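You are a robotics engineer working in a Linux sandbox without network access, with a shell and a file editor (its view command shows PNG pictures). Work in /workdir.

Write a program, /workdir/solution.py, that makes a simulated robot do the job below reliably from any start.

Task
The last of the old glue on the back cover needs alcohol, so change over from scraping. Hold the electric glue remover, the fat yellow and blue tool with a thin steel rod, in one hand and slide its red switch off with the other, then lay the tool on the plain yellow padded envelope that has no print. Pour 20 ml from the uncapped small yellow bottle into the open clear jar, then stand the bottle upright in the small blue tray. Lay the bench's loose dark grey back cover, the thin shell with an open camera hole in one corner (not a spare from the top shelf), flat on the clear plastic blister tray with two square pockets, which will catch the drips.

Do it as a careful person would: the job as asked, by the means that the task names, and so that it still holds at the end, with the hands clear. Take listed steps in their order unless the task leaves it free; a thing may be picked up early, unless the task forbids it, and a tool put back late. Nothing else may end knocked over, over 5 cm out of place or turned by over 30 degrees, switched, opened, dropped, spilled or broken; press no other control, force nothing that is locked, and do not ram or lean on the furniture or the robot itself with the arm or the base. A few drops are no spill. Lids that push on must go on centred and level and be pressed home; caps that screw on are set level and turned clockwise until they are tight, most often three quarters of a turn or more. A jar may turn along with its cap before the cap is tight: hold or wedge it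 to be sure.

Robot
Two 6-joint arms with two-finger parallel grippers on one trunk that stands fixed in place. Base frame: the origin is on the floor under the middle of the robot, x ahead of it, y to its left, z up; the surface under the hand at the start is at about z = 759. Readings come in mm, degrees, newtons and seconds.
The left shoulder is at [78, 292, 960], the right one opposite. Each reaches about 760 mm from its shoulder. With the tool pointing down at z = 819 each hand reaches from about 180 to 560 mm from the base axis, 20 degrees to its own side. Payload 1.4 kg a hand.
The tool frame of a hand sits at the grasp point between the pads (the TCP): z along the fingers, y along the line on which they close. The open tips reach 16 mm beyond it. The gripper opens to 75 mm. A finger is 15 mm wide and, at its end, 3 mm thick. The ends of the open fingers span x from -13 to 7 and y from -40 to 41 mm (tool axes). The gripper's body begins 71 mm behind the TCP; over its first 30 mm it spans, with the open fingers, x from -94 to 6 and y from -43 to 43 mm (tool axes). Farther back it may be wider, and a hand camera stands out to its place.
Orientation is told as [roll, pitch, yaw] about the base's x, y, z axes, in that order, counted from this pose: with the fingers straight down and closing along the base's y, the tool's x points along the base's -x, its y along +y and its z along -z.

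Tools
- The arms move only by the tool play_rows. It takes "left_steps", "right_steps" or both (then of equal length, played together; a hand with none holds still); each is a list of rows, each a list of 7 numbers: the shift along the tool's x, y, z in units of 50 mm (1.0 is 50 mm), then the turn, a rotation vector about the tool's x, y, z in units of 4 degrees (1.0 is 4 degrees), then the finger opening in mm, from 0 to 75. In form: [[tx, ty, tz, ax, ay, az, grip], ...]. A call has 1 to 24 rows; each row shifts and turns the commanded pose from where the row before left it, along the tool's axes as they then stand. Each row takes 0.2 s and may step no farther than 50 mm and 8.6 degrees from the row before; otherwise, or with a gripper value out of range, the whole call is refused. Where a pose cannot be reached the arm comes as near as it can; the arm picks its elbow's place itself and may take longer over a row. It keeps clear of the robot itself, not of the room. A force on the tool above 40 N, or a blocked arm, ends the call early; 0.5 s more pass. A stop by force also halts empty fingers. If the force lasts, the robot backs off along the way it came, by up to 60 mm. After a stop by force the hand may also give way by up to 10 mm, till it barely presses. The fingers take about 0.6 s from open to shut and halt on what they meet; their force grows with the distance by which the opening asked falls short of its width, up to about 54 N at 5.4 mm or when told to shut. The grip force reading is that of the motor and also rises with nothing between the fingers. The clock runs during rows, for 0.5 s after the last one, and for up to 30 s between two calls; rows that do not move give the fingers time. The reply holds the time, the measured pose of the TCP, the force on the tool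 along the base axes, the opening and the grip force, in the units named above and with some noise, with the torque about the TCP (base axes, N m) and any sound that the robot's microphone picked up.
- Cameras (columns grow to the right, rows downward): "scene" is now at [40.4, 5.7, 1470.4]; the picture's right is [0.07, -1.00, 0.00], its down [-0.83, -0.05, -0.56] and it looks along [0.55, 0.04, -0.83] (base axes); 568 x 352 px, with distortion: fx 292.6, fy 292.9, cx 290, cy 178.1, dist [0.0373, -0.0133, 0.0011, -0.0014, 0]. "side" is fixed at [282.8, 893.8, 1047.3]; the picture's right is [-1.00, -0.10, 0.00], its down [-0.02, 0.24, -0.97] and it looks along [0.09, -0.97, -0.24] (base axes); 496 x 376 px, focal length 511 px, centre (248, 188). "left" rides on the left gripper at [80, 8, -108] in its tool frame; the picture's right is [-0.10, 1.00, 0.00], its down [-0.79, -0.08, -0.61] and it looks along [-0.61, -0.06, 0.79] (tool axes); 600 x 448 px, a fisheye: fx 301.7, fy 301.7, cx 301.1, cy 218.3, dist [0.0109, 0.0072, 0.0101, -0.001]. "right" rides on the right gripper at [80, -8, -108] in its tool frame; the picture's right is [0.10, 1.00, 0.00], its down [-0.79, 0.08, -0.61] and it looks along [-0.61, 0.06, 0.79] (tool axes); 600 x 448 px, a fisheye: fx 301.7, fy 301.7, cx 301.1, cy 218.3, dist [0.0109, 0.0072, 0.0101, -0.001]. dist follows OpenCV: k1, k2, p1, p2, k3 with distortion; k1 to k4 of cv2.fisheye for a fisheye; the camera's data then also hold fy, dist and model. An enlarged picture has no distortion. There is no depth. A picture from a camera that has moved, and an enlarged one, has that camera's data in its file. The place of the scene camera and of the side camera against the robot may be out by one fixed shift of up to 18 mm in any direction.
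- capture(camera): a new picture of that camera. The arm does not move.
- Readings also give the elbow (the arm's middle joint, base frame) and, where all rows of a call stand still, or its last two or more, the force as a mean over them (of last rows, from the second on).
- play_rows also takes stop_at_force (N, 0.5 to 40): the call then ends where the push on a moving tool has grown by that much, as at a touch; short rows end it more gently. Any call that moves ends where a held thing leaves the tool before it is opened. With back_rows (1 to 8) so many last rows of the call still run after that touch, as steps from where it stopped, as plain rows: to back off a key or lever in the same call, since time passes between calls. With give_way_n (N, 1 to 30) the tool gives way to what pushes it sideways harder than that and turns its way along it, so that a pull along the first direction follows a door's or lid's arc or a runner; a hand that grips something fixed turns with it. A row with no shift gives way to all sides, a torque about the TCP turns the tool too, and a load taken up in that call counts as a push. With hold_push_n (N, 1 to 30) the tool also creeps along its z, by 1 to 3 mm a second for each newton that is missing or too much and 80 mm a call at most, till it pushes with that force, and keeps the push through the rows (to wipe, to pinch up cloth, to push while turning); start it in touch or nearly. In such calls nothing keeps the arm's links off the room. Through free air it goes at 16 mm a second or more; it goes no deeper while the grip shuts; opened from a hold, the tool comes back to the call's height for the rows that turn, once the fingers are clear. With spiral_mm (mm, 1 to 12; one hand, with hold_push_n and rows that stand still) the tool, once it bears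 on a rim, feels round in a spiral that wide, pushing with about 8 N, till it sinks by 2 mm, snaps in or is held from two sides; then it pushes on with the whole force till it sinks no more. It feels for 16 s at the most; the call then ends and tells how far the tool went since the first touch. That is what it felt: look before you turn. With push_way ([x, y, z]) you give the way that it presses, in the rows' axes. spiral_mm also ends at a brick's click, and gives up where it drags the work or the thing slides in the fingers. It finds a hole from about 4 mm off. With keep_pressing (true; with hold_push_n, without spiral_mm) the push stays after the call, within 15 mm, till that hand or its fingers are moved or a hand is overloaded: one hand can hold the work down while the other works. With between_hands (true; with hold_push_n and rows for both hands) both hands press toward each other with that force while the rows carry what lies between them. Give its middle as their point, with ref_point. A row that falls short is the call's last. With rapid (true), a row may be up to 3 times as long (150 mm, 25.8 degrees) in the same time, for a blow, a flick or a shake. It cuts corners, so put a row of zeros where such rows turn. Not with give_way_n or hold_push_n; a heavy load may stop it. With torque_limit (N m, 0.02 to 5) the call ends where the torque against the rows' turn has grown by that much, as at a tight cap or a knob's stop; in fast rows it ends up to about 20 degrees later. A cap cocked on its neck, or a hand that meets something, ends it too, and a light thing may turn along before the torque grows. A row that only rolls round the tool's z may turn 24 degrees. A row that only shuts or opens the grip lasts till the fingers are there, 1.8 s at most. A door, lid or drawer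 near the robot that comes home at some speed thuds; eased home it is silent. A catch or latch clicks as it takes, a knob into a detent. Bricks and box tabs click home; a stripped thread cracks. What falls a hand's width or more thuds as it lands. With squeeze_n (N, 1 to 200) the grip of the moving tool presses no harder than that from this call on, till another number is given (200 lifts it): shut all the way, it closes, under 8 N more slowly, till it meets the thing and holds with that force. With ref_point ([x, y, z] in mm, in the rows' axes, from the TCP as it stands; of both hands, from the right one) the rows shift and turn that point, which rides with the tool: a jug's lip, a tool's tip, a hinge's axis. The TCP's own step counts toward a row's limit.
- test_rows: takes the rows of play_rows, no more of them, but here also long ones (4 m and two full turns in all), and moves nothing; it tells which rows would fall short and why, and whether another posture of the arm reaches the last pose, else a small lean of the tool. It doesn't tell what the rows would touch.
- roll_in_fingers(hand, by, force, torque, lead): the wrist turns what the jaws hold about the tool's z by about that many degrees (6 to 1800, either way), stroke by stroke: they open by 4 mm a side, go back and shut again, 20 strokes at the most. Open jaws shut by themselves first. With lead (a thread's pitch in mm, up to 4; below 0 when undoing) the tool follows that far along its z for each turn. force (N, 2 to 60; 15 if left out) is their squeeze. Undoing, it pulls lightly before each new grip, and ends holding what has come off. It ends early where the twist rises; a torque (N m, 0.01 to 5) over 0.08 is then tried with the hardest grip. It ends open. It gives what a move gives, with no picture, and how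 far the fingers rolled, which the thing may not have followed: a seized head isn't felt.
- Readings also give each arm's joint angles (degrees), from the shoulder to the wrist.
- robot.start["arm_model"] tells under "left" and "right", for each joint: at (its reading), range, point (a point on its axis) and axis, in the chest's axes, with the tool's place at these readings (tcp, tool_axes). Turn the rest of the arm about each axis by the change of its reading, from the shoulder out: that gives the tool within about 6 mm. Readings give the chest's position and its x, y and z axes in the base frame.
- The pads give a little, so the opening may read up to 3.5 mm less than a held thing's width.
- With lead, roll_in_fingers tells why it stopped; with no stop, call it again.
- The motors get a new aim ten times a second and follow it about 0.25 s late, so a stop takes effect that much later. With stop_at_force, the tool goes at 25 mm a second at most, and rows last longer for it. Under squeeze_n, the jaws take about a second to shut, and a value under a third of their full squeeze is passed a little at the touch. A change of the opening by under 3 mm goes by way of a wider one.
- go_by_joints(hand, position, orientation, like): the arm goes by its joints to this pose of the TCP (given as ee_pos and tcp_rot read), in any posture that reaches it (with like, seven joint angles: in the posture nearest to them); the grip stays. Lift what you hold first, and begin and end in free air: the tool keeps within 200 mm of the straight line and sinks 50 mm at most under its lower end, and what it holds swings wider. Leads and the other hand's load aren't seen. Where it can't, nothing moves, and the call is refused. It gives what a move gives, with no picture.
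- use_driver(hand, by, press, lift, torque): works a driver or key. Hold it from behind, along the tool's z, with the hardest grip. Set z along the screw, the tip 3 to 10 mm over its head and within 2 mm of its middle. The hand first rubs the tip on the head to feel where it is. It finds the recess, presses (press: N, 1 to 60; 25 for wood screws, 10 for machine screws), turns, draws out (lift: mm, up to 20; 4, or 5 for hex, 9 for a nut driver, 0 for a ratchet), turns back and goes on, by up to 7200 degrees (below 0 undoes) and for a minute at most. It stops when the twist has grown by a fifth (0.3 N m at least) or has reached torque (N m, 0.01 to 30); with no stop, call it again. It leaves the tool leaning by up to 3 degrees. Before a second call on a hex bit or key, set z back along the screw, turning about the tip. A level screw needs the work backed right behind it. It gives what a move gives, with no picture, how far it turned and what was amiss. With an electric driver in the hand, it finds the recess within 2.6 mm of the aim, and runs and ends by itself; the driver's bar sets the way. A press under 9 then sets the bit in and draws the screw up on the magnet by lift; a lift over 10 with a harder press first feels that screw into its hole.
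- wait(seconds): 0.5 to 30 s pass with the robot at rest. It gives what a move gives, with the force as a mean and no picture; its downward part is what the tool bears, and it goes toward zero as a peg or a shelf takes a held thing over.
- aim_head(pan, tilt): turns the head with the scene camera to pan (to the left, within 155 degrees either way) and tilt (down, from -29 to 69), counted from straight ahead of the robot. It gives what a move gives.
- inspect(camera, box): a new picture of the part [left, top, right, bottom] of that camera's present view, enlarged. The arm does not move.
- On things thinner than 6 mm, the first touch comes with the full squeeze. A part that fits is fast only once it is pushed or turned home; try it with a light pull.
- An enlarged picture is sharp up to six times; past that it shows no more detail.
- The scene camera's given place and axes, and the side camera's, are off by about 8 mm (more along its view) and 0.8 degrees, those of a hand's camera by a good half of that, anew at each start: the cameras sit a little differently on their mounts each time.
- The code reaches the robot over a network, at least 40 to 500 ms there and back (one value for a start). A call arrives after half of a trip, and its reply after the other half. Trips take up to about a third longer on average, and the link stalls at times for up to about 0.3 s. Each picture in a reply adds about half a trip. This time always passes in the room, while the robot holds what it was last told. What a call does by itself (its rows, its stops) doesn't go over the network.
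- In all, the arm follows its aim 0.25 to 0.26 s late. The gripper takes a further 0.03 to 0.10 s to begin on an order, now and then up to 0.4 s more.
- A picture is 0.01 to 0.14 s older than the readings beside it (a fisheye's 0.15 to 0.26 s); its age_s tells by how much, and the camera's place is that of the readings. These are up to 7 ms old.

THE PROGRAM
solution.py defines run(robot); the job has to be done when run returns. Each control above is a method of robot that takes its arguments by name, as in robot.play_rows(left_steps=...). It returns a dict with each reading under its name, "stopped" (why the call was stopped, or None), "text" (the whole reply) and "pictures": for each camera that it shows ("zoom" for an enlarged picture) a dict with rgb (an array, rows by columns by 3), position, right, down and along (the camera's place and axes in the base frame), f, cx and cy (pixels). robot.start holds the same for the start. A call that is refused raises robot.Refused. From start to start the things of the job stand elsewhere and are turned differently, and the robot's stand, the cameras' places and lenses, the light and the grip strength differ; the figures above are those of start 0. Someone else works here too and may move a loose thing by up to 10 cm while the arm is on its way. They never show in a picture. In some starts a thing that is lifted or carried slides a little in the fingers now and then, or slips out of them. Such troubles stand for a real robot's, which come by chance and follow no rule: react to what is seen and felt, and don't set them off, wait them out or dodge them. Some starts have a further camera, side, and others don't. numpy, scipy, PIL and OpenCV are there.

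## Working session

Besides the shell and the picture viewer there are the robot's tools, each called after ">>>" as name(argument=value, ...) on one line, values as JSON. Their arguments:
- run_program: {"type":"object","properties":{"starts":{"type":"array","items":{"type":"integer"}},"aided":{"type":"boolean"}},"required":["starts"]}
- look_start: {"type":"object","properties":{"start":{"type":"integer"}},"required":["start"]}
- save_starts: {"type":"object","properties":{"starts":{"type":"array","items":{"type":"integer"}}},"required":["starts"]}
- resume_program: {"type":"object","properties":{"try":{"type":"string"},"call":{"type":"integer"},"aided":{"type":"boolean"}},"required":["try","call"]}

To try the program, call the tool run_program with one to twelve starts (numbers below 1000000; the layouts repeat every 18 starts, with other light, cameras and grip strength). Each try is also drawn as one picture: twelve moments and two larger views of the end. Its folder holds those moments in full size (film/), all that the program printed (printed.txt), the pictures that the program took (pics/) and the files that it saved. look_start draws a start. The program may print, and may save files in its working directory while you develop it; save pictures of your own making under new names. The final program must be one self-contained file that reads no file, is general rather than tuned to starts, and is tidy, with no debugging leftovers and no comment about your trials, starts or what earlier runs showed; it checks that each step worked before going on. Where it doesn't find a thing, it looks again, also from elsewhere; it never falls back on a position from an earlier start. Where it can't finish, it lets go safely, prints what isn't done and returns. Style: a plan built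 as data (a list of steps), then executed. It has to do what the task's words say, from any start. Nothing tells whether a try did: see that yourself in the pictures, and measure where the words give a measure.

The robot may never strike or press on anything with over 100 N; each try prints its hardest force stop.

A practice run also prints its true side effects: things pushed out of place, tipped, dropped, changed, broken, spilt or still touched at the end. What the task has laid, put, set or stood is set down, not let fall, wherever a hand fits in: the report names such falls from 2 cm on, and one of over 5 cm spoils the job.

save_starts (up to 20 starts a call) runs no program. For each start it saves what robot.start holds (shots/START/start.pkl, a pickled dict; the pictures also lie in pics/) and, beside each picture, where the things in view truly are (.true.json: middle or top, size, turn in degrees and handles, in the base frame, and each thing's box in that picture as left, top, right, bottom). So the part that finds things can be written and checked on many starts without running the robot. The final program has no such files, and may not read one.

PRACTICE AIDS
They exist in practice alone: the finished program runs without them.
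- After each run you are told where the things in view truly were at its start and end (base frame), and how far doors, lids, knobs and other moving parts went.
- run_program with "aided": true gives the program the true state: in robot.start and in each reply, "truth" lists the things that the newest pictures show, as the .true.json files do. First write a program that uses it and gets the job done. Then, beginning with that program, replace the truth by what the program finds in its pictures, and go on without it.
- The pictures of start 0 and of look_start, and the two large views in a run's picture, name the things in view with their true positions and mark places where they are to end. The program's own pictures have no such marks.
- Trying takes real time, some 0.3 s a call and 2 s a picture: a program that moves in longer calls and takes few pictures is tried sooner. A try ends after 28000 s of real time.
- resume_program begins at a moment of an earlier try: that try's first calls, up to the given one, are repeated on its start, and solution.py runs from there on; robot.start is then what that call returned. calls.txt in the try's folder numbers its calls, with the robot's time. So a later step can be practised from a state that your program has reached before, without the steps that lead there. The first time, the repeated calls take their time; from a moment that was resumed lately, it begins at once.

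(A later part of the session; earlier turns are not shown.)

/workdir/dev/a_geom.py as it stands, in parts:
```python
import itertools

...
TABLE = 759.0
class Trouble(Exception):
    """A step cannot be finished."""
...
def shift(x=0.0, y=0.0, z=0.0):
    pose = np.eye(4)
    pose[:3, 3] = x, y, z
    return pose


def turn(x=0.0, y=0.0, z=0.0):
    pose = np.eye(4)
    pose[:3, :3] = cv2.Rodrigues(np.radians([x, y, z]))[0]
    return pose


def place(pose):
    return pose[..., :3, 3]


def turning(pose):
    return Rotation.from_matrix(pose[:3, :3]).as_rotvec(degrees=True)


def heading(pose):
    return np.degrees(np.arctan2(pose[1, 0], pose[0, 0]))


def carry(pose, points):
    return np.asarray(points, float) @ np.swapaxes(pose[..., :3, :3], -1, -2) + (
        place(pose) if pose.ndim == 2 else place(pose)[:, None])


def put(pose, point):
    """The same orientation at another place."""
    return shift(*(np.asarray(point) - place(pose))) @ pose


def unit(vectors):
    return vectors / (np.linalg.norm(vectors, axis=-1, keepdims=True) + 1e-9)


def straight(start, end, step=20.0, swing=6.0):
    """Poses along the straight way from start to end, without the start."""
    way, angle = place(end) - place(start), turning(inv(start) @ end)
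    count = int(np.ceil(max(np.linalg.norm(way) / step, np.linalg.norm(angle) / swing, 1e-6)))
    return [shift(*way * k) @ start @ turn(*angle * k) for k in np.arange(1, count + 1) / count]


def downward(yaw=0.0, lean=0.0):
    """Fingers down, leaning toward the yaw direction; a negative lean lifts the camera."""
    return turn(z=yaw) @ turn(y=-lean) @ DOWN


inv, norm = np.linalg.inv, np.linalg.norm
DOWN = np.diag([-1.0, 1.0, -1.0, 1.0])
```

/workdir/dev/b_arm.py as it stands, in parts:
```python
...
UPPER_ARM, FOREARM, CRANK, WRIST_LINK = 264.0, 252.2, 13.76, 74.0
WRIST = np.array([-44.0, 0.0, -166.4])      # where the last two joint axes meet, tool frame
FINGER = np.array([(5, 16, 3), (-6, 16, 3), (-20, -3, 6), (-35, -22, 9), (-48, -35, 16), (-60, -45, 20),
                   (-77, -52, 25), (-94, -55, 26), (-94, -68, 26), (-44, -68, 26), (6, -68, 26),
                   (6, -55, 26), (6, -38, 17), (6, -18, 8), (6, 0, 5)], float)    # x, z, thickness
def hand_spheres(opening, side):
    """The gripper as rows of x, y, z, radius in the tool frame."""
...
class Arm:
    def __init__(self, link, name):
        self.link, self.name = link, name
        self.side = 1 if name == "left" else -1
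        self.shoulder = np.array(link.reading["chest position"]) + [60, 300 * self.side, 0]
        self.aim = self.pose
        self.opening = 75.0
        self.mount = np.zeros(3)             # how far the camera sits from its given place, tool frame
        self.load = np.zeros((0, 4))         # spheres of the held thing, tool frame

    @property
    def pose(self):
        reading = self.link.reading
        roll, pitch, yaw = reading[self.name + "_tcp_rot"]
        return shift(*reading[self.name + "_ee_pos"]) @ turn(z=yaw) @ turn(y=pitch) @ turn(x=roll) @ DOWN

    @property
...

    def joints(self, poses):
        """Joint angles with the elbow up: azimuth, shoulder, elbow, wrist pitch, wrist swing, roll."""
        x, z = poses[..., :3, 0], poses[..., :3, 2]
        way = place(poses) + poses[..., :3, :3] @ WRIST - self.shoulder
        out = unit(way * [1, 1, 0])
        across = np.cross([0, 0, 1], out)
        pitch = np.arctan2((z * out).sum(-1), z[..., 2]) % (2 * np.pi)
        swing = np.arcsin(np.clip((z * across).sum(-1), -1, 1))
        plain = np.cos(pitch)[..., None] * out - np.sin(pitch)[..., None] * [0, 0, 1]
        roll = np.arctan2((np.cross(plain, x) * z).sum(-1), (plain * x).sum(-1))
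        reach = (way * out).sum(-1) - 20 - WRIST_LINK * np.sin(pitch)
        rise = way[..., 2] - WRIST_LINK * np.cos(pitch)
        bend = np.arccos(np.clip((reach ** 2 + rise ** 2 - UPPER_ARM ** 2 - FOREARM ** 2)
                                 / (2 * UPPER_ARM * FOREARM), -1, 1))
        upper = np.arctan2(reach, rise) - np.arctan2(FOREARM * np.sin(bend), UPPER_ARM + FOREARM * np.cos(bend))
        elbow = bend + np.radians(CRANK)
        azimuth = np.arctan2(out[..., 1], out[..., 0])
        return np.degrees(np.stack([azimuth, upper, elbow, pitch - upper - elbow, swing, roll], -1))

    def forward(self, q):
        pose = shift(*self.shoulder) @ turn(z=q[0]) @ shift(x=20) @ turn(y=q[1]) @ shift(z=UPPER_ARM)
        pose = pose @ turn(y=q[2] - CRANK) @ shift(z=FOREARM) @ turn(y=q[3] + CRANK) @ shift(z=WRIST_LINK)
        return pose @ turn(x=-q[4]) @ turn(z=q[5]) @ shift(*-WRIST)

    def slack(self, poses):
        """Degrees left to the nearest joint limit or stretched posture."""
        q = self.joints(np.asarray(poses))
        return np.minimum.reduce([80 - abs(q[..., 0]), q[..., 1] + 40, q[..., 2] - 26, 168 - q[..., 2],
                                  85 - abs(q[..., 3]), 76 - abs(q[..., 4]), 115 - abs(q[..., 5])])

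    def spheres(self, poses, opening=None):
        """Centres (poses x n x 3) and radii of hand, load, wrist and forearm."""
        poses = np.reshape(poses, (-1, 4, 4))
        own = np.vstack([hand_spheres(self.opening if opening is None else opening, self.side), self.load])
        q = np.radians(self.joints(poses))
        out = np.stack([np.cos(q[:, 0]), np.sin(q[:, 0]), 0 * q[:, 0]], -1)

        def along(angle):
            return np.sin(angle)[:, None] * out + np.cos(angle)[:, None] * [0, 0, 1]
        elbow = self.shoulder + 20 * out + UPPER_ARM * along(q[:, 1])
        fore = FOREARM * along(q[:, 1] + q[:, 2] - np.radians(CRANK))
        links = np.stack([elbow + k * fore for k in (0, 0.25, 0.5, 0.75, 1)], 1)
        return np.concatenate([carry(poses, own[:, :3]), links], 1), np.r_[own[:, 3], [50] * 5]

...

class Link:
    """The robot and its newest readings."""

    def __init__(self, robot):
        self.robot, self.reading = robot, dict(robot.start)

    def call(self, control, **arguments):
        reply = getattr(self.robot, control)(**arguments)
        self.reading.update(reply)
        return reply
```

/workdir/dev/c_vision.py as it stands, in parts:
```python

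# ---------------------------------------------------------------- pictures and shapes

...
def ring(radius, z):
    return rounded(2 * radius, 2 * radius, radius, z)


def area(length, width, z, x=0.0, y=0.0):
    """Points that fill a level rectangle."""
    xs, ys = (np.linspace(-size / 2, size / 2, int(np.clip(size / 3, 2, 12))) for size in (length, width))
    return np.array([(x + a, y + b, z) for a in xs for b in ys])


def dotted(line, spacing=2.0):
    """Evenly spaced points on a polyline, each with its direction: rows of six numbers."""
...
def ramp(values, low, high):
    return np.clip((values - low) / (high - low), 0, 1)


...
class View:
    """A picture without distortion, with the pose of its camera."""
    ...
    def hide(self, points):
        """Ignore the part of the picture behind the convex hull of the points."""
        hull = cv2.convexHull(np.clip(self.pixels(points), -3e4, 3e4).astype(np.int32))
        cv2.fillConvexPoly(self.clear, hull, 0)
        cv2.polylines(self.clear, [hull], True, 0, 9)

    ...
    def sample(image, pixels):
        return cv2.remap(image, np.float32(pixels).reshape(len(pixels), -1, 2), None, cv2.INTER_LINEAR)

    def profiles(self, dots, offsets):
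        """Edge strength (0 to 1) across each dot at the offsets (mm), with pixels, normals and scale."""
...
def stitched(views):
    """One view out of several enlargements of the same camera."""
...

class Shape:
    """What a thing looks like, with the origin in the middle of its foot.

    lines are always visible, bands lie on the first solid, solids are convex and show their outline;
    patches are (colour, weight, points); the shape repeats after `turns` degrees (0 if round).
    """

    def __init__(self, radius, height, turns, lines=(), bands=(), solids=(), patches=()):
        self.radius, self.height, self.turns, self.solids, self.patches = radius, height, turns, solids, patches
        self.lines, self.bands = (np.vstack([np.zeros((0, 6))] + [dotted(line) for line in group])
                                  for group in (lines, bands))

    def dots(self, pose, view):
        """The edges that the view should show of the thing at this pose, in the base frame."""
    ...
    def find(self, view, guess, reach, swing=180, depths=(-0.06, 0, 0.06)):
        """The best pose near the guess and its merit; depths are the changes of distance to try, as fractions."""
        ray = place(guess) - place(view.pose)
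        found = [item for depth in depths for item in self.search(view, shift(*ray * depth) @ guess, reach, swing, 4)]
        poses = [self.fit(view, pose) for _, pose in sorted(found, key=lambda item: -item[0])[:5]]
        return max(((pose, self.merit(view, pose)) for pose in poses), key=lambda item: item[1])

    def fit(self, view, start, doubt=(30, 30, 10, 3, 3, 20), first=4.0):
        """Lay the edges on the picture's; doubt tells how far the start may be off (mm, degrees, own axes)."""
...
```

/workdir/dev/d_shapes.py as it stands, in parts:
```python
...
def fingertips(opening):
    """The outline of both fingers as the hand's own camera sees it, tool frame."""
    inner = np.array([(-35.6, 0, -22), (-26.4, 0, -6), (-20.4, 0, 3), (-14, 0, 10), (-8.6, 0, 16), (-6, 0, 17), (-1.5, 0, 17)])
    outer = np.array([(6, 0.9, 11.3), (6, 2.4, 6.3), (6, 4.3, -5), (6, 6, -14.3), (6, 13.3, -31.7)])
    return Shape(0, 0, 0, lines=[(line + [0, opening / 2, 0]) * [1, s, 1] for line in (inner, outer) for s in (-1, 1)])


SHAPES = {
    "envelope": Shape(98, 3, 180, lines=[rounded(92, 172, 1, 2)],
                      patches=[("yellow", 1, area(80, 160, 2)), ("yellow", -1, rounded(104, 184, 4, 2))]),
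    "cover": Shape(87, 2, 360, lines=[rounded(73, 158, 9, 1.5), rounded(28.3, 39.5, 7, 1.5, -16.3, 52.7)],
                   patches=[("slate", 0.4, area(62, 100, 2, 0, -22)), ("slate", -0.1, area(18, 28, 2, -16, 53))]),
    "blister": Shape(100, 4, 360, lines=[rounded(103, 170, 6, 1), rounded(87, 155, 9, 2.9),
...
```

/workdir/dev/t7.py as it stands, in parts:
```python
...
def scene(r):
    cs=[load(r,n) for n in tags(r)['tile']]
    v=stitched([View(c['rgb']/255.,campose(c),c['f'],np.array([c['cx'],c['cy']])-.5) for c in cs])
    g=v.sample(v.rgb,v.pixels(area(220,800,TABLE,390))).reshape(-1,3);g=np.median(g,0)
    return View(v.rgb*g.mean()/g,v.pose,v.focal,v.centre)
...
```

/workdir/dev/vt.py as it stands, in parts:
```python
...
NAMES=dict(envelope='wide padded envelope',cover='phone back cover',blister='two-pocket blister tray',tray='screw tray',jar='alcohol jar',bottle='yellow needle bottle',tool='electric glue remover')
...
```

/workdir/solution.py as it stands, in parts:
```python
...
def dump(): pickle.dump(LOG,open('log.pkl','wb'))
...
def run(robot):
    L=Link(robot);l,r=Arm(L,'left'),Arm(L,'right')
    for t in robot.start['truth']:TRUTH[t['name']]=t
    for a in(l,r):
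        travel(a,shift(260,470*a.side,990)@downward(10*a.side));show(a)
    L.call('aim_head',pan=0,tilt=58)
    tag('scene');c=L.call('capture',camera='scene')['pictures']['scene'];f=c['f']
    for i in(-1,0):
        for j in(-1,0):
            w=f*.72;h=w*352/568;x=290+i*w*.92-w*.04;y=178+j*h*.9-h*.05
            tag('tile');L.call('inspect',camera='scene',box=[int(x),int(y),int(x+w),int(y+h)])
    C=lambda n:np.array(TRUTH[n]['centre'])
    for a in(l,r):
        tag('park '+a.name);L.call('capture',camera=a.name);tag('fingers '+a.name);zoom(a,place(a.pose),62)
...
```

```bash
cd /workdir/dev; python - <<'E'
s=open('b_arm.py').read()
s=s.replace('''        self.aim = self.pose
        self.opening = 75.0
        self.mount = np.zeros(3)             # how far the camera sits from its given place, tool frame
''','''        self.bias = np.eye(4)                # the hand's true turn against its reading, as the camera shows it
        self.aim = self.pose
        self.opening = 75.0
''')
s=s.replace('''@ turn(x=roll) @ DOWN
''','''@ turn(x=roll) @ DOWN @ self.bias
''')
s=s.replace('''    def joints(self, poses):
        """Joint angles with the elbow up: azimuth, shoulder, elbow, wrist pitch, wrist swing, roll."""
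''','''    def level_by(self, seen):
        """Correct the hand's tilt by a thing that is known to stand level; returns the thing's corrected pose."""
        before = self.pose
        correction = inv(before) @ put(turn(*np.degrees(np.cross(seen[:3, 2], [0, 0, 1]))) @ before, place(before))
        self.bias, self.aim = self.bias @ correction, self.aim @ correction
        return upright(self.pose @ inv(before) @ seen)

    def joints(self, poses):
        """Joint angles with the elbow up: azimuth, shoulder, elbow, wrist pitch, wrist swing, roll."""
        poses = poses @ inv(self.bias)
''')
s=s.replace("shift(*-WRIST)\n","shift(*-WRIST) @ self.bias\n")
a=s.index('        return np.minimum.reduce');b=s.index('    def spheres')
s=s[:a]+"        return np.minimum(q - LIMITS[0], LIMITS[1] - q).min(-1)\n\n"+s[b:]
s=s.replace("FINGER = ","LIMITS = np.array([(-80, -40, 26, -85, -76, -115), (80, 120, 168, 85, 76, 115)])\nFINGER = ")
a=s.index('    def spheres');b=s.index('class Link')
s=s[:a]+'''    def spheres(self, poses, load):
        """Centres (poses x n x 3) and radii of hand, load, wrist and forearm."""
        own = np.vstack([hand_spheres(self.opening, self.side), load])
        q = np.radians(self.joints(poses))
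        out = np.stack([np.cos(q[:, 0]), np.sin(q[:, 0]), 0 * q[:, 0]], -1)

        def along(angle):
            return np.sin(angle)[:, None] * out + np.cos(angle)[:, None] * [0, 0, 1]
        elbow = self.shoulder + 20 * out + UPPER_ARM * along(q[:, 1])
        fore = FOREARM * along(q[:, 1] + q[:, 2] - np.radians(CRANK))
        links = np.stack([elbow + k * fore for k in (0, 0.25, 0.5, 0.75, 1)], 1)
        return np.concatenate([carry(poses, own[:, :3]), links], 1), np.r_[own[:, 3], [50] * 5]

    def arc(self, start, end, step):
        """Poses along the way by joints from start to end, without the start."""
        first, last = np.clip(self.joints(np.array([start, end])), *LIMITS)
        count = int(max(norm(place(end) - place(start)) / step, abs(last - first).max() / step * 5)) + 1
        return [self.forward(first + (last - first) * k / count) for k in range(1, count + 1)]

    def follow(self, path, opening=None, **options):
        """Play the poses, one a row. Returns False where the arm was stopped or fell short."""
        if opening is not None:
            self.opening = float(opening)
        path = [pose for before, after in zip([self.aim, *path], path) for pose in straight(before, after, 48, 8.4)]
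        for first in range(0, len(path), 24):
            rows = []
            for pose in path[first:first + 24]:
                step, self.aim = self.bias @ inv(self.aim) @ pose @ inv(self.bias), pose
                rows.append([*map(float, place(step) / 50), *map(float, turning(step) / 4), self.opening])
            reply = self.link.call("play_rows", **{self.name + "_steps": rows}, **options)
            if reply["stopped"] or "short" in reply["text"]:
                self.aim = self.pose
                return False
        return True

    def move(self, goal, step=20.0, **options):
        return self.follow(straight(self.aim, goal, step, step / 3), **options)

    def grip(self, opening, **options):
        self.follow([self.aim] * 3, opening, **options)

    def toward(self, goal, share):
        """The aim that takes the hand this share of the way from where it reads to the goal."""
        gap, angle = place(goal) - place(self.pose), turning(goal @ inv(self.pose))
        return put(turn(*share * angle) @ self.aim, place(self.aim) + share * gap)

    def settle(self, goal, within=1.5, step=15.0, tries=6):
        """Go to the goal and take out what the soft joints leave between it and the reading."""
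        for _ in range(tries):
            if norm(place(goal) - place(self.pose)) < within and norm(turning(goal @ inv(self.pose))) < 0.6 * within:
                break
            if not self.move(self.toward(goal, 0.9), step):
                break
        return norm(place(goal) - place(self.pose)) < 3 * within + 2

    def lower(self, goal, press=4.0):
        """Sink in short steps until the hand rests on something; True if that is at about the goal's height."""
        lost = 0.0
        for _ in range(30):
            height = place(self.pose)[2] - place(goal)[2]
            if height < -15 or lost >= (press if height < 8 else 25):
                break
            step, aim = np.clip(height / 2, 2.0, 12.0), self.toward(goal, 0.5 * (height > 4))
            if not self.move(put(aim, [*place(aim)[:2], place(self.aim)[2] - step]), 6):
                break
            sunk = height - place(self.pose)[2] + place(goal)[2]
            lost = lost + step - sunk if sunk < 0.4 * step else 0.0
        return -15 <= place(self.pose)[2] - place(goal)[2] < 8


'''+s[b:]
s=s.replace("        self.load = np.zeros((0, 4))         # spheres of the held thing, tool frame\n","")
open('b_arm.py','w').write(s)
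s=open('a_geom.py').read()
s=s.replace('''def unit(''','''def upright(pose):
    return shift(*place(pose)) @ turn(z=heading(pose))


def unit(''')
open('a_geom.py','w').write(s)
s=open('c_vision.py').read()
s=s.replace('''class Shape:
''','''class Camera:
    """Takes enlarged, white-balanced pictures. A hand's camera rides on its arm."""

    def __init__(self, link, name, picture, arm=None):
        self.link, self.name, self.arm, self.gain = link, name, arm, None
        self.focal, self.centre = picture["f"], np.array([picture["cx"], picture["cy"]])
        self.size = np.array(picture["rgb"].shape[1::-1])
        pose = shift(*picture["position"])
        pose[:3, :3] = Rotation.from_matrix(np.array([picture[k] for k in ("right", "down", "along")]).T).as_matrix()
        self.seat = inv(arm.pose) @ pose if arm else pose

    @property
    def pose(self):
        return self.arm.pose @ self.seat if self.arm else self.seat

    def pixels(self, local):
        """Roughly where points, given in the camera's axes, lie in the whole picture."""
        angle = np.arctan2(norm(local[..., :2], axis=-1), local[..., 2])[..., None]
        return self.centre + self.focal * unit(local[..., :2]) * (angle if self.arm else np.tan(angle.clip(0, 1.4)))

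    def share_seen(self, hands, points, blockers):
        """For each pose of the hand, how much of the points is in the picture and not behind the blockers."""
        clear = np.zeros(self.size[::-1], np.uint8)
        cv2.circle(clear, tuple(map(int, self.centre)), int(self.focal), 1, -1)
        clear[:6] = clear[-6:] = clear[:, :6] = clear[:, -6:] = 0
        for blocker in blockers:
            cv2.fillConvexPoly(clear, cv2.convexHull(self.pixels(carry(inv(self.seat), blocker)).astype(np.int32)), 0)
        return View.sample(clear, self.pixels(carry(inv(hands @ self.seat), points))).mean(1)

    def view(self, points):
        """An enlargement of the part of the picture that holds the points."""
        at = self.pixels(carry(inv(self.pose), points))
        if self.arm:
            at = np.clip(at, self.centre - 0.85 * self.focal, self.centre + 0.85 * self.focal)
        low = np.clip(at.min(0), 0, self.size - 60)
        high = np.clip(at.max(0), low + 60, self.size)
        picture = self.link.call("inspect", camera=self.name, box=[int(v) for v in (*low, *high)])["pictures"]["zoom"]
        rgb = picture["rgb"] / 255.0
        if self.gain is None:
            bright = rgb.max(2)
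            self.gain = 0.38 / np.median(rgb[(rgb.min(2) > 0.7 * bright) & (bright > np.percentile(bright, 35))], 0)
        return View(rgb * self.gain, self.pose, picture["f"], np.array([picture["cx"], picture["cy"]]) - 0.5)


class Shape:
''')
s=s.replace('''                                  for group in (lines, bands))
''','''                                  for group in (lines, bands))
        self.points = np.vstack([self.lines[::3, :3], *(solid[::2] for solid in solids)])
''')
open('c_vision.py','w').write(s)
E
cat > e_job.py <<'E'


# ---------------------------------------------------------------- the job

ROUND = [turn(z=yaw) for yaw in range(0, 360, 10)]
OBSTACLES = ("jar", "bottle", "tray", "cap", "tool")
Handling = namedtuple("Handling", "grips opening width near")
HANDLING = {    # the TCP's poses in the thing's frame, best first; opening before, and width in, the grip
    "tool": Handling([shift(-28, 0, 20) @ downward(0, lean) for lean in (35, 40, 30, 45)], 60, 35, 28),
    "bottle": Handling([shift(z=53) @ downward(0, -33)], 75, 36, 35),
    "cover": Handling([shift(17, 51) @ downward(yaw, lean) @ shift(z=-16) for lean in (0, 12, -12, 24, -24)
                       for yaw in (90, -90)], 58, 38.5, 22),
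}
RESTS = {       # the poses in which a thing may lie in the frame of what it is laid on, best first
    "envelope": [turn(z=way + skew) @ shift(-12, 0, 3) for skew in (0, 15, -15) for way in (90, -90)],
    "tray": [shift(z=2) @ pose for pose in ROUND],
    "blister": [turn(z=way) @ shift(z=4) for way in (0, 180)],
}
SWITCH = np.array([3.0, 0.0, 25.0])     # under the switch while it is on, in the glue remover's frame
JAR_RADIUS = 28.3


def pouring(way, spin, tilt):
    """The bottle's pose in the jar's frame, tilted with its lip over the opening."""
    lip = 64 + np.interp(tilt, (0, 45, 60, 85), (125, 55, 36, 24))
    return turn(z=way) @ shift(-6, 0, lip) @ turn(y=tilt) @ shift(-9, 0, -95) @ turn(z=180 + spin)


class Job:
    def __init__(self, robot):
        self.link = Link(robot)
        self.arms = [Arm(self.link, name) for name in ("left", "right")]
        self.cameras = {arm: Camera(self.link, arm.name, robot.start["pictures"][arm.name], arm) for arm in self.arms}
        self.scene = None
        self.things = {}                                # name: pose
        self.held = self.hand = self.seat = None        # what is held, by which arm, and its pose in the tool frame

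    # ------------------------------------------------ moving

    def load(self, arm):
        if arm is not self.hand:
            return np.zeros((0, 4))
        points = carry(self.seat, SHAPES[self.held].points)
        return np.c_[points, np.zeros(len(points))]

    def room(self, arm, poses, spare=None):
        """For each pose, the least gap between the arm with its load and the things or the robot's platform."""
        centres, radii = arm.spheres(poses, self.load(arm))
        gaps = np.maximum(centres[..., 0] - 150, centres[..., 2] - 900) - radii
        gaps = np.where(radii < 50, gaps, 999.0)
        for name in set(OBSTACLES) & set(self.things) - {spare, self.held}:
            out = norm(centres[..., :2] - place(self.things[name])[:2], axis=-1) - SHAPES[name].radius
            up = centres[..., 2] - place(self.things[name])[2] - SHAPES[name].height
            gaps = np.minimum(gaps, np.where((out > 0) & (up > 0), np.hypot(out, up), np.maximum(out, up)) - radii)
        return gaps.min(1)

    def ease(self, arm, ways, spare=None):
        """For each way (a row of poses): 1 if it is well within reach and clear of things, below 0 if it is not."""
        ways = np.array(ways)
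        poses = ways.reshape(-1, 4, 4)
        return np.minimum(arm.slack(poses) / 12, self.room(arm, poses, spare) / 30).reshape(len(ways), -1).min(1).clip(max=1)

    def choose(self, arm, goals, spare=None):
        """The index of the best goal that can be come down to."""
        ease = self.ease(arm, [[goal, shift(z=60) @ goal] for goal in goals], spare)
        if ease.max() < 0:
            raise Trouble("there is no clear way within reach")
        turns = abs(arm.joints(np.array(goals))[:, 3:]).max(1) if len(goals) > 12 else 20 * np.arange(len(goals))
        return (ease - turns / 1000).argmax()

    def travel(self, arm, goal):
        """Go up, across above the things, and down to the goal."""
        own = np.vstack([hand_spheres(arm.opening, arm.side), self.load(arm)])
        step, routes = 25 if arm is self.hand else 40, []
        for height in (130, 170, 90, 0) if norm(place(goal) - place(arm.aim)) > 90 else (0, 130):
            tops = [shift(z=max(0, TABLE + height - (carry(pose, own[:, :3])[:, 2] - own[:, 3]).min())) @ pose
                    for pose in (arm.aim, goal)]
            stops = [arm.aim] + [top for top, end in zip(tops, (arm.aim, goal)) if not np.allclose(top, end)] + [goal]
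            route = [pose for start, end in zip(stops, stops[1:]) for pose in arm.arc(start, end, step)]
            routes.append((min(self.room(arm, np.array(route)).min(), 30), route))
        if not arm.follow(max(routes, key=lambda item: item[0])[1]):
            raise Trouble(f"the {arm.name} arm was stopped on its way")

    def park(self, arm):
        self.travel(arm, shift(260, 470 * arm.side, 985) @ downward(10 * arm.side))

    # ------------------------------------------------ looking

    def blockers(self, arm, load=True):
        """What hides a part of the hand camera's picture, as groups of points in the tool frame."""
        fingers = hand_spheres(arm.width, arm.side)[:4 * len(FINGER), :3]
        groups = [fingers[fingers[:, 1] * s > 0] for s in (-1, 1)]
        groups.append(np.array([(x, y, -70) for x in (6, -94) for y in (-43, 43)], float))
        return groups + [self.load(arm)[:, :3]] * (load and arm is self.hand)

    def view(self, arm, points, margin, load=True):
        view = self.cameras[arm].view(np.vstack([points + margin * way for way in (*np.eye(3)[:2], *-np.eye(3)[:2], *np.outer((0.3, -0.3), (0, 0, 1)))]))
        for group in self.blockers(arm, load):
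            view.hide(carry(arm.pose, group))
        return view

    def prepare(self):
        """Move the hands out of the picture and find where each hand's camera sits by its own fingers."""
        for arm, camera in self.cameras.items():
            self.park(arm)
            shape = fingertips(arm.width)
            view = camera.view(carry(arm.pose, area(130, 130, 0)))
            seen = shape.fit(view, arm.pose, (4, 4, 4, 0.4, 0.4, 0.4))
            if shape.merit(view, seen) > 0.75:
                camera.seat = inv(seen) @ camera.pose
        self.link.call("aim_head", pan=0, tilt=58)
        self.scene = Camera(self.link, "scene", self.link.call("capture", camera="scene")["pictures"]["scene"])
        self.scene.view(area(200, 700, TABLE, 380))
        self.survey(list(SHAPES))

    def survey(self, names):
        """Find the things anywhere on the bench with the scene camera."""
        view = stitched([self.scene.view(area(330, 390, TABLE, x, y)) for x in (310, 620) for y in (-340, 20, 380)])
        for name in SHAPES:
            shape = SHAPES[name]
            if name in names:
                pose, merit = shape.find(view, shift(450, 30, TABLE), (320, 500), depths=(0,))
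                ray = place(pose) - place(view.pose)
                if merit > 0.5:
                    self.things[name] = upright(shift(*ray * (TABLE - place(pose)[2]) / ray[2]) @ pose)
            if name in ("envelope", "tool") and name in self.things and name != self.held:
                view.hide(carry(self.things[name], shape.points))

    def spot(self, arm, name, reach, swing=180):
        """Look for the thing from where the hand is, and note where it stands."""
        shape, guess = SHAPES[name], self.things[name]
        view = self.view(arm, carry(guess, shape.points), reach)
        pose, merit = shape.find(view, guess, reach, swing)
        if merit < 0.65 or pose[2, 2] < 0.97:
            return False
        self.things[name] = arm.level_by(pose)
        return True

    def vantages(self, arm, name, goal):
        """Poses above the goal from which the hand's camera sees the thing, best first."""
        poses = np.array([put(goal @ turn(y=nod), place(goal) + [0, 0, up] + x * unit(goal[:3, 0] * [1, 1, 0]) + y * goal[:3, 1])
                          for up in (80, 120) for nod in (0, -20, 20) for x in (0, 50, -50, 100) for y in (0, 60, -60)])
        seen = self.cameras[arm].share_seen(poses, carry(self.things[name], SHAPES[name].points), self.blockers(arm))
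        lowest = arm.spheres(poses, self.load(arm))[0][..., 2].min(1)
        far = norm(place(poses) - place(goal), axis=1) + 200 * norm(poses[:, :3, 2] - goal[:3, 2], axis=1)
        score = seen + 2 * self.ease(arm, poses[:, None]).clip(max=0.7) + ramp(lowest - TABLE, 30, 55) - far / 600
        return poses[np.argsort(-score)]

    def look(self, arm, name, goal):
        """Find the thing with the hand's camera: nearby, farther around, from elsewhere, then on the whole bench."""
        for attempt in range(3):
            before = self.things[name]
            self.travel(arm, self.vantages(arm, name, goal)[4 * (attempt == 1)])
            if self.spot(arm, name, 45, 30) or self.spot(arm, name, 130):
                return
            if attempt == 1:
                self.park(arm)
                self.survey([name])
                goal = shift(*place(self.things[name]) - place(before)) @ goal
        raise Trouble(f"the {name} is not to be seen")

    def check_hold(self):
        """Measure how the held thing sits in the fingers; raises where it has left them."""
        arm, shape = self.hand, SHAPES[self.held]
        if abs(arm.width - HANDLING[self.held].width) < 9:
            guess = arm.pose @ self.seat
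            view = self.view(arm, carry(guess, shape.points), 15, load=False)
            pose = shape.fit(view, guess, (4, 4, 4, 5, 5, 5))
            if shape.merit(view, pose) < 0.7:
                pose, merit = shape.find(view, guess, 25, 20)
                if merit < 0.6:
                    return
            self.seat = inv(arm.pose) @ pose
            return
        name, self.things[self.held] = self.held, put(upright(arm.pose @ self.seat), [*place(arm.pose @ self.seat)[:2], TABLE])
        self.held = self.hand = None
        raise Trouble(f"the {name} is not in the hand")

    # ------------------------------------------------ picking up and laying down

    def stances(self, name):
        return [self.things[name] @ pose for pose in (ROUND if name == "bottle" else ROUND[:1])]

    def pours(self):
        return [(way, spin) for spin in (30, -30, 15, -15, 45, -45, 0) for way in range(0, 360, 15)]

    def best_grip(self, name, target):
        """The arm and grip with which the thing can best be both taken and brought where it is needed."""
        uses = [([[pose, shift(z=60) @ pose] for pose in self.stances(name)], name),
                ([[shift(z=up) @ self.things[target] @ rest for up in (0, 60)] for rest in RESTS[target]], name)]
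        if name == "bottle":
            uses.append(([[self.things["jar"] @ pouring(*pour, tilt) for tilt in (40, 65, 90)] for pour in self.pours()], name))
        options = [(arm, grip) for grip in HANDLING[name].grips for arm in self.arms]
        ease = [min(self.ease(arm, np.array(ways) @ grip, spare).max() for ways, spare in uses) - index / 100
                for index, (arm, grip) in enumerate(options)]
        return options[int(np.argmax(ease))]

    def take(self, name, target):
        handling = HANDLING[name]
        for _ in range(4):
            arm, grip = self.best_grip(name, target)
            for other in self.arms:
                if other is not arm and place(other.aim)[2] < 975:
                    self.park(other)
            arm.opening, stances = handling.opening, self.stances(name)
            expected = stances[self.choose(arm, [stance @ grip for stance in stances], name)]
            self.look(arm, name, expected @ grip)
            if norm(place(self.things[name]) - place(expected)) < 45:
                break
        for up, reach in ((70, 25), (handling.near, 12)):
            goal = self.like(name, expected) @ grip
            arm.settle(shift(z=up) @ goal, 2.5, 25)
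            if not self.spot(arm, name, reach, 10):
                raise Trouble(f"the {name} is no longer where it was seen")
        stance = self.like(name, expected)
        arm.settle(shift(z=handling.near - 6) @ stance @ grip)
        if name == "cover":
            arm.lower(stance @ grip)
        else:
            arm.settle(stance @ grip, 1.5, 8)
        self.held, self.hand, self.seat = name, arm, inv(arm.pose) @ stance
        arm.grip(0)
        arm.move(shift(z=25) @ arm.aim, 6)
        self.check_hold()
        arm.move(shift(z=50) @ arm.aim, 15)
        self.check_hold()

    def like(self, name, expected):
        """The thing's pose; if it is round, turned as expected."""
        return self.things[name] if SHAPES[name].turns else put(expected, place(self.things[name]))

    def lay(self, target):
        arm, name = self.hand, self.held

        def goals():
            return [self.things[target] @ rest @ inv(self.seat) for rest in RESTS[target]]
        self.look(arm, target, goals()[self.choose(arm, goals(), target)])
        self.check_hold()
        goal = goals()[self.choose(arm, goals(), target)]
        self.travel(arm, shift(z=55) @ goal)
        arm.settle(shift(z=28) @ goal)
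        if not arm.lower(goal):
            arm.move(shift(z=60) @ arm.aim)
            raise Trouble(f"the {name} did not come to rest on the {target}")
        self.things[name] = upright(arm.pose @ self.seat)
        self.held = self.hand = None
        arm.grip(HANDLING[name].width + 8)
        arm.grip(HANDLING[name].opening)
        arm.move(shift(z=30) @ arm.aim, 8)
        self.spot(arm, name, 20, 20)
        arm.move(shift(z=55) @ arm.aim)

    # ------------------------------------------------ the switch

    def switch_off(self):
        holder = self.hand
        pusher = next(arm for arm in self.arms if arm is not holder)
        pushes = [shift(*SWITCH) @ turn(y=45) @ downward(yaw) @ shift(2, 0, -16) for yaw in (90, -90)]
        options = [(shift(x, y, z) @ turn(z=yaw), push) for z in (910, 940) for x in (400, 360, 440) for y in (0, 60, -60)
                   for yaw in range(-120, 121, 15) for push in pushes]
        ease = np.minimum(self.ease(holder, [[meeting @ inv(self.seat)] for meeting, _ in options]),
                          self.ease(pusher, [[meeting @ shift(x, 0, z) @ push for x, z in ((-15, 0), (60, 60))] for meeting, push in options]))
        meeting, push = options[ease.argmax()]
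        self.travel(holder, meeting @ inv(self.seat))
        self.check_hold()
        holder.settle(meeting @ inv(self.seat), 3)
        pusher.opening = 0.0
        self.things["tool"] = tool = upright(holder.pose @ self.seat)
        self.travel(pusher, tool @ shift(70, 0, 70) @ push)
        shape = SHAPES["tool"]
        for x, z, reach in ((45, 45, 40), (20, 15, 15), (14, 8, 10)):
            pusher.settle(tool @ shift(x, 0, z) @ push, 2)
            view = self.view(pusher, carry(tool, shape.points), reach)
            tool, merit = shape.find(view, tool, reach, 15)
        pusher.settle(tool @ shift(14, 0, 8) @ push, 1)
        pusher.lower(tool @ shift(14, 0, 0) @ push, 2)
        for _ in range(8):
            pusher.move(shift(*-4 * tool[:3, 0]) @ pusher.aim, 2)
            view = self.view(pusher, carry(tool, shape.points), 10)
        pusher.move(shift(*15 * tool[:3, 0] + [0, 0, 10]) @ pusher.aim, 8)
        pusher.settle(tool @ shift(30, 0, 25) @ push, 3)
        view = self.view(pusher, carry(tool, shape.points), 15)
        tool, merit = shape.find(view, tool, 15, 15)
        pusher.move(tool @ shift(80, 0, 70) @ push)
        self.park(pusher)
        self.check_hold()

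    # ------------------------------------------------ pouring

    def level(self, view, jar):
        """The height of the liquid's surface in the jar."""
        heights, dots = np.arange(10, 56, 0.1), dotted(ring(JAR_RADIUS, 0), 3)
        rings = np.vstack([dots + [0, 0, z, 0, 0, 0] for z in heights])
        strength = view.profiles(np.c_[carry(jar, rings[:, :3]), rings[:, 3:] @ jar[:3, :3].T], np.zeros(1))[0]
        strength = strength.reshape(len(heights), -1).mean(1)
        return heights[strength.argmax()], strength.max()

    def pour(self, amount):
        arm, shape = self.hand, SHAPES["jar"]

        def goal(pour, tilt):
            return self.things["jar"] @ pouring(*pour, tilt) @ inv(self.seat)
        pours = self.pours()
        ease = self.ease(arm, [[goal(pour, tilt) for tilt in (30, 50, 70, 90)] for pour in pours], "jar")
        seen = self.cameras[arm].share_seen(np.array([goal(pour, 70) for pour in pours]), carry(self.things["jar"], shape.points), self.blockers(arm))
        pour = pours[(ease + seen).argmax()]
        self.travel(arm, shift(z=35) @ goal(pour, 30))
        self.check_hold()
        self.spot(arm, "jar", 50)
        for tilt in (35, 42, 48, 52, 56, 60, 63, 66, 69, 72, 75, 78, 81, 84):
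            arm.settle(goal(pour, tilt), 2, 6, 2)
            view = self.view(arm, carry(self.things["jar"], shape.points), 12)
            jar, merit = shape.find(view, self.things["jar"], 12)
            level = self.level(view, jar)
            if merit > 0.6:
                self.things["jar"] = arm.level_by(jar)
            print("tilt", tilt, round(np.degrees(np.arccos((arm.pose @ self.seat)[2, 2])), 1), "level %.1f %.2f" % level)
            if level[0] > 34 and level[1] > 0.25 and tilt > 60:
                break
        arm.follow([goal(pour, t) for t in np.linspace(tilt, 20, 8)])
E
sed -i 's/^import itertools/from collections import namedtuple/; /least_squares/d' a_geom.py
cat > dbg.py <<'E'

import pickle, time, traceback, inspect as _i
np.set_printoptions(suppress=True,precision=1,linewidth=200)
LOG=[];TRUTH={};_F=open('log.txt','w');VIEWS=[];_T0=time.time()
def log(*a): print(len(LOG),*a,file=_F,flush=True)
_call=Link.call
def _logged(self,control,**a):
    r=_call(self,control,**a)
    LOG.append((control,a,{k:v for k,v in r.items() if k!='pictures'},{c:{k:v for k,v in p.items() if k!='rgb'} for c,p in r.get('pictures',{}).items()},dict((k,v) for k,v in self.reading.items() if k not in('pictures','truth','text','arm_model'))))
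    extra=[l for l in r['text'].split('\n') if l.split(':')[0] not in r or l.startswith('sound')] if control=='play_rows' else []
    if r['stopped'] or extra: log('  #',control,r['stopped'],extra)
    return r
Link.call=_logged
_follow=Arm.follow
def _f(a,path,opening=None,**o):
    ok=_follow(a,path,opening,**o);r=a.link.reading
    log('   mv',a.name[0],[f.function for f in _i.stack(0)[1:4] if f.function not in('move','w')][0],len(path),'at',place(a.pose),'lag',place(a.pose)-place(a.aim),turning(a.pose@inv(a.aim)),'F',r[a.name+'_contact_force'],'w',a.width,r[a.name+'_finger_force'],'t',r['t'])
    return ok
Arm.follow=_f
def _name(s): return next((k for k,v in SHAPES.items() if v is s),'fingers')
_merit=Shape.merit;_find=Shape.find;_in=[0]
def _save(s,view,P,m,guess=None):
    n=_name(s);im=np.ascontiguousarray((view.rgb[:,:,::-1]*255*(.6+.4*view.clear[...,None])).astype(np.uint8))
    for u in view.pixels(s.dots(P,view)[:,:3]): cv2.circle(im,tuple(int(x*8) for x in np.clip(u,-1e3,1e4)),7,(0,255,0),-1,cv2.LINE_AA,3)
    cv2.putText(im,'%s %.2f'%(n,m),(5,40),0,.7,(0,255,255),2);cv2.imwrite('v%03d_%s.jpg'%(len(LOG),n),im,[1,80])
    who=[f.function for f in _i.stack(0)[2:5]]
    VIEWS.append(dict(n=len(LOG),name=n,pose=view.pose,focal=view.focal,centre=view.centre,P=P,m=m,guess=guess,who=who,gain=getattr(view,'gain',None),clear=cv2.imencode('.png',(view.clear*255).astype(np.uint8))[1]))
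    log('see',n,who[0],'%.2f'%m,place(P),'tilt',P[:2,2]*57.3,'yaw %.1f'%heading(P),'' if guess is None else ('d',np.round(place(P)-place(guess),1).tolist()))
def _m(s,view,P):
    m=_merit(s,view,P)
    if not _in[0]:_save(s,view,P,m)
    return m
def _fd(s,view,guess,*a,**k):
    _in[0]=1;P,m=_find(s,view,guess,*a,**k);_in[0]=0;_save(s,view,P,m,guess);return P,m
Shape.merit=_m;Shape.find=_fd
_view=Camera.view
def _v(c,p):
    v=_view(c,p);v.gain=c.gain;return v
Camera.view=_v
def _wrap(n):
    f=getattr(Job,n)
    def w(j,*a,**k):
        log('>>',n,[x if isinstance(x,(str,int,list)) else getattr(x,'name','') for x in a],'cpu %.0f wall %.0f'%(time.process_time(),time.time()-_T0))
        try: r=f(j,*a,**k)
        except Exception as e: log('!!',n,repr(e));raise
        if n=='check_hold' and j.held:G=inv(j.seat);log('   grip',place(G),'z',G[:3,2]*57.3,'y',G[:3,1]*57.3)
        return r
    setattr(Job,n,w)
for _n in('take','lay','switch_off','pour','survey','check_hold','look','park'):_wrap(_n)
_run=run
def run(robot):
    try:_run(robot)
    except Exception: print(traceback.format_exc()[-900:])
    finally:
        log('end cpu %.0f wall %.0f'%(time.process_time(),time.time()-_T0));pickle.dump(LOG,open('log.pkl','wb'));pickle.dump(VIEWS,open('views.pkl','wb'))
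E
cat > f_test.py <<'E'


def run(robot):
    job = Job(robot)
    job.prepare()
    for name, target, middle in (("tool", "envelope", job.switch_off), ("bottle", "tray", lambda: job.pour(20)), ("cover", "blister", None)):
        try:
            job.take(name, target)
            if middle:
                middle()
            job.lay(target)
        except Trouble as trouble:
            print(name, trouble)
            if job.held:
                return
    for arm in job.arms:
        job.park(arm)
E
cat > mk.sh <<'E'
cd /workdir/dev; cat a_geom.py b_arm.py c_vision.py d_shapes.py e_job.py ${1:-f_plan.py} ${2-dbg.py} > ../solution.py; python -m pyflakes ../solution.py 2>/dev/null | grep -v redefinition; python -c "import ast;ast.parse(open('../solution.py').read())"
E
sh mk.sh f_test.py
cat > t8.py <<'E'
import sys,pickle,json,glob
from vt import *
exec(open('e_job.py').read())
class R: pass
def job(s):
    r=R();r.start=pickle.load(open(f'../shots/{s}/start.pkl','rb'));j=Job(r);T={}
    for f in glob.glob(f'../shots/{s}/pics/*.true.json'):
        for t in json.load(open(f))['things']:T[t['name']]=t
    for k,n in NAMES.items():
        if n in T:j.things[k]=shift(*T[n]['centre'][:2],TABLE)@turn(z=T[n]['yaw'])
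    j.things['cap']=shift(-83,271)@j.things['tool'];return j
if __name__=='__main__':
  for s in range(18):
    j=job(s);o=[]
    for name,target in(('tool','envelope'),('bottle','tray'),('cover','blister')):
        try:
            arm,grip=j.best_grip(name,target);gi=[i for i,g in enumerate(HANDLING[name].grips) if g is grip][0]
            e1=j.ease(arm,[[p@grip,shift(z=60)@p@grip] for p in j.stances(name)],name).max()
            j.held,j.hand,j.seat=name,arm,inv(grip)
            e=j.ease(arm,[[shift(z=u)@j.things[target]@p@grip for u in(0,60)] for p in RESTS[target]],target)
            x=''
            if name=='bottle':
                P=j.pours();ea=j.ease(arm,[[j.things['jar']@pouring(*p,t)@grip for t in(30,50,70,90)] for p in P],'jar');se=j.cameras[arm].share_seen(np.array([j.things['jar']@pouring(*p,70)@grip for p in P]),carry(j.things['jar'],SHAPES['jar'].points),j.blockers(arm));i=(ea+se).argmax()
                x='pour %s %.1f seen %.2f room %.0f'%(P[i],ea[i],se[i],j.room(arm,np.array([j.things['jar']@pouring(*P[i],t)@grip for t in(30,50,60,70,90)])).min())
            o.append('%s %s%d %.1f %.1f %s'%(name,arm.name[0],gi,e1,e.max(),x));j.things[name]=j.things[target]@RESTS[target][e.argmax()];j.held=j.hand=None
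        except KeyError as e:o.append('no '+str(e))
    print(s,' | '.join(o))
E
python t8.py
```

```text
0 tool l1 0.5 0.9  | bottle l0 1.0 1.0 pour (195, -45) 1.0 seen 1.00 room 4 | cover r1 1.0 1.0 
1 tool l2 1.0 1.0  | bottle l0 1.0 1.0 pour (0, -45) 1.0 seen 1.00 room 4 | cover r2 1.0 0.9 
2 tool l0 1.0 1.0  | bottle l0 1.0 0.8 pour (195, -45) 1.0 seen 1.00 room 4 | cover r0 1.0 1.0 
3 tool l2 1.0 1.0  | bottle r0 1.0 1.0 pour (210, 45) 1.0 seen 1.00 room 4 | cover r5 1.0 1.0 
4 tool l0 1.0 1.0  | bottle l0 1.0 1.0 pour (255, -45) 1.0 seen 1.00 room 4 | cover r0 1.0 1.0 
5 tool l0 1.0 1.0  | bottle l0 0.4 0.7 pour (60, -45) 1.0 seen 1.00 room 4 | cover r9 0.7 1.0 
6 tool l2 1.0 0.6  | bottle l0 1.0 1.0 pour (300, -45) 1.0 seen 1.00 room 4 | cover r0 1.0 1.0 
7 tool l2 0.0 1.0  | bottle l0 1.0 1.0 pour (165, -45) 1.0 seen 1.00 room 4 | cover r0 1.0 1.0 
8 tool l0 1.0 1.0  | bottle l0 1.0 1.0 pour (0, -45) 1.0 seen 1.00 room 4 | cover r1 1.0 1.0 
9 tool l3 1.0 1.0  | bottle l0 0.8 1.0 pour (75, -45) 1.0 seen 1.00 room 4 | cover r2 1.0 0.9 
10 tool l0 1.0 1.0  | bottle l0 1.0 1.0 pour (0, -45) 1.0 seen 1.00 room 4 | cover r0 1.0 1.0 
11 tool l2 1.0 0.7  | bottle r0 1.0 1.0 pour (240, 45) 1.0 seen 1.00 room 4 | cover r1 0.9 1.0 
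12 tool l0 1.0 1.0  | bottle l0 1.0 1.0 pour (0, -45) 1.0 seen 1.00 room 4 | cover r0 1.0 1.0 
13 tool l0 1.0 1.0  | bottle l0 1.0 1.0 pour (0, -45) 1.0 seen 1.00 room 4 | cover r9 1.0 1.0 
14 tool l2 0.0 1.0  | bottle l0 1.0 1.0 pour (45, -45) 1.0 seen 1.00 room 4 | cover r2 1.0 1.0 
15 tool l0 1.0 1.0  | bottle r0 0.8 1.0 pour (270, 45) 1.0 seen 1.00 room 4 | cover r0 1.0 1.0 
16 tool l0 1.0 1.0  | bottle l0 1.0 1.0 pour (255, -45) 1.0 seen 1.00 room 4 | cover r6 0.6 1.0 
17 tool l0 1.0 1.0  | bottle l0 1.0 1.0 pour (105, -45) 1.0 seen 1.00 room 4 | cover r0 1.0 1.0 
```

```bash
cd /workdir/dev; cat > t9.py <<'E'
from t8 import *
j=job(0);arm=j.arms[0]
j.things={'jar':j.things['jar']}
for lean,h in((-33,53),(-33,45),(-25,50),(-40,50)):
 grip=shift(z=h)@downward(0,lean);j.held,j.hand,j.seat='bottle',arm,inv(grip)
 print(lean,h)
 for spin in(0,-15,-30,-45):
  G=np.array([j.things['jar']@pouring(195,spin,t)@grip for t in(30,45,60,70,80,90)])
  print(spin,np.round(j.room(arm,G)),j.cameras[arm].share_seen(G,carry(j.things['jar'],SHAPES['jar'].points),j.blockers(arm)))
for s in(0,7,14):
    j=job(s);arm=j.arms[0];arm.opening=60
    G=np.array([j.things['tool']@shift(-28,0,20)@downward(0,l) for l in range(0,50,5)]);print(s,np.round(j.room(arm,G,'tool')),np.round(arm.slack(G)))
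E
python t9.py
```

```text
-33 53
0 [14. 29. 15. 14. 13. 15.] [1.   0.98 0.8  0.71 0.66 0.49]
-15 [14. 19. 15. 14. 13. 15.] [1.   1.   0.85 0.78 0.72 0.65]
-30 [14.  9. 15. 14. 13. 15.] [1.   1.   0.96 0.86 0.81 0.76]
-45 [14. -0.  7. 12. 13. 15.] [0.99 1.   0.99 1.   0.97 0.81]
-33 45
0 [14. 30. 15. 14. 13. 15.] [1.   0.91 0.74 0.65 0.56 0.45]
-15 [14. 22. 15. 14. 13. 15.] [1.   1.   0.8  0.71 0.67 0.58]
-30 [14. 13. 15. 14. 13. 15.] [1.   1.   0.91 0.83 0.8  0.7 ]
-45 [10.  5. 13. 14. 13. 15.] [0.99 1.   0.99 1.   0.86 0.78]
-25 50
0 [14. 30. 15. 14. 13. 15.] [1.   0.86 0.76 0.69 0.56 0.49]
-15 [14. 22. 15. 14. 13. 15.] [1.   0.91 0.8  0.74 0.69 0.62]
-30 [14. 12. 15. 14. 13. 15.] [1.   1.   0.89 0.83 0.78 0.71]
-45 [14.  4.  9. 11. 12. 15.] [1.   1.   0.98 0.99 0.87 0.78]
-40 50
0 [14. 28. 15. 14. 13. 15.] [0.99 1.   0.82 0.72 0.66 0.52]
-15 [14. 18. 15. 14. 13. 15.] [0.98 1.   0.88 0.78 0.71 0.63]
-30 [14.  8. 15. 14. 13. 15.] [0.97 1.   1.   0.88 0.81 0.76]
-45 [14. -0.  9. 14. 13. 15.] [0.94 1.   1.   1.   0.96 0.82]
0 [23. 22. 21. 20. 20. 20. 20. 21. 23. 24.] [-12.  -9.  19.  32.  42.  51.  58.  60.  57.  54.]
7 [28. 24. 20. 17. 13. 10.  7.  5.  3.  1.] [-12. -12. -12. -12.  14.  28.  38.  46.  53.  50.]
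14 [31. 26. 22. 17. 13.  8.  4.  1. -2. -4.] [-12. -12. -12. -12.  14.  28.  38.  46.  53.  50.]
```

```bash
cd /workdir/dev; python - <<'E'
s=open('e_job.py').read()
s=s.replace("for lean in (35, 40, 30, 45)]","for lean in (35, 40, 30, 45, 25, 20)]")
s=s.replace("np.interp(tilt, (0, 45, 60, 85), (125, 55, 36, 24))","np.interp(tilt, (0, 30, 45, 60, 85), (125, 95, 67, 42, 24))")
s=s.replace("for spin in (30, -30, 15, -15, 45, -45, 0)","for spin in (40, -40, 25, -25, 0)")
s=s.replace("pushes = [shift(*SWITCH) @ turn(y=45)","lean = np.clip(85 - np.degrees(np.arccos(-self.seat[2, 2])), 45, 62)\n        pushes = [shift(*SWITCH) @ turn(y=lean)")
open('e_job.py','w').write(s)
E
python t8.py | cut -c1-110 | sed -n '1p;8p;15p'; sh mk.sh f_test.py
```

```text
0 tool l1 0.5 0.9  | bottle l0 1.0 1.0 pour (195, -40) 1.0 seen 0.98 room 8 | cover r1 1.0 1.0 
7 tool l4 0.2 1.0  | bottle l0 1.0 1.0 pour (165, -40) 1.0 seen 0.98 room 8 | cover r0 1.0 1.0 
14 tool l4 0.2 1.0  | bottle l0 1.0 1.0 pour (75, -40) 1.0 seen 0.98 room 8 | cover r2 1.0 1.0 
```

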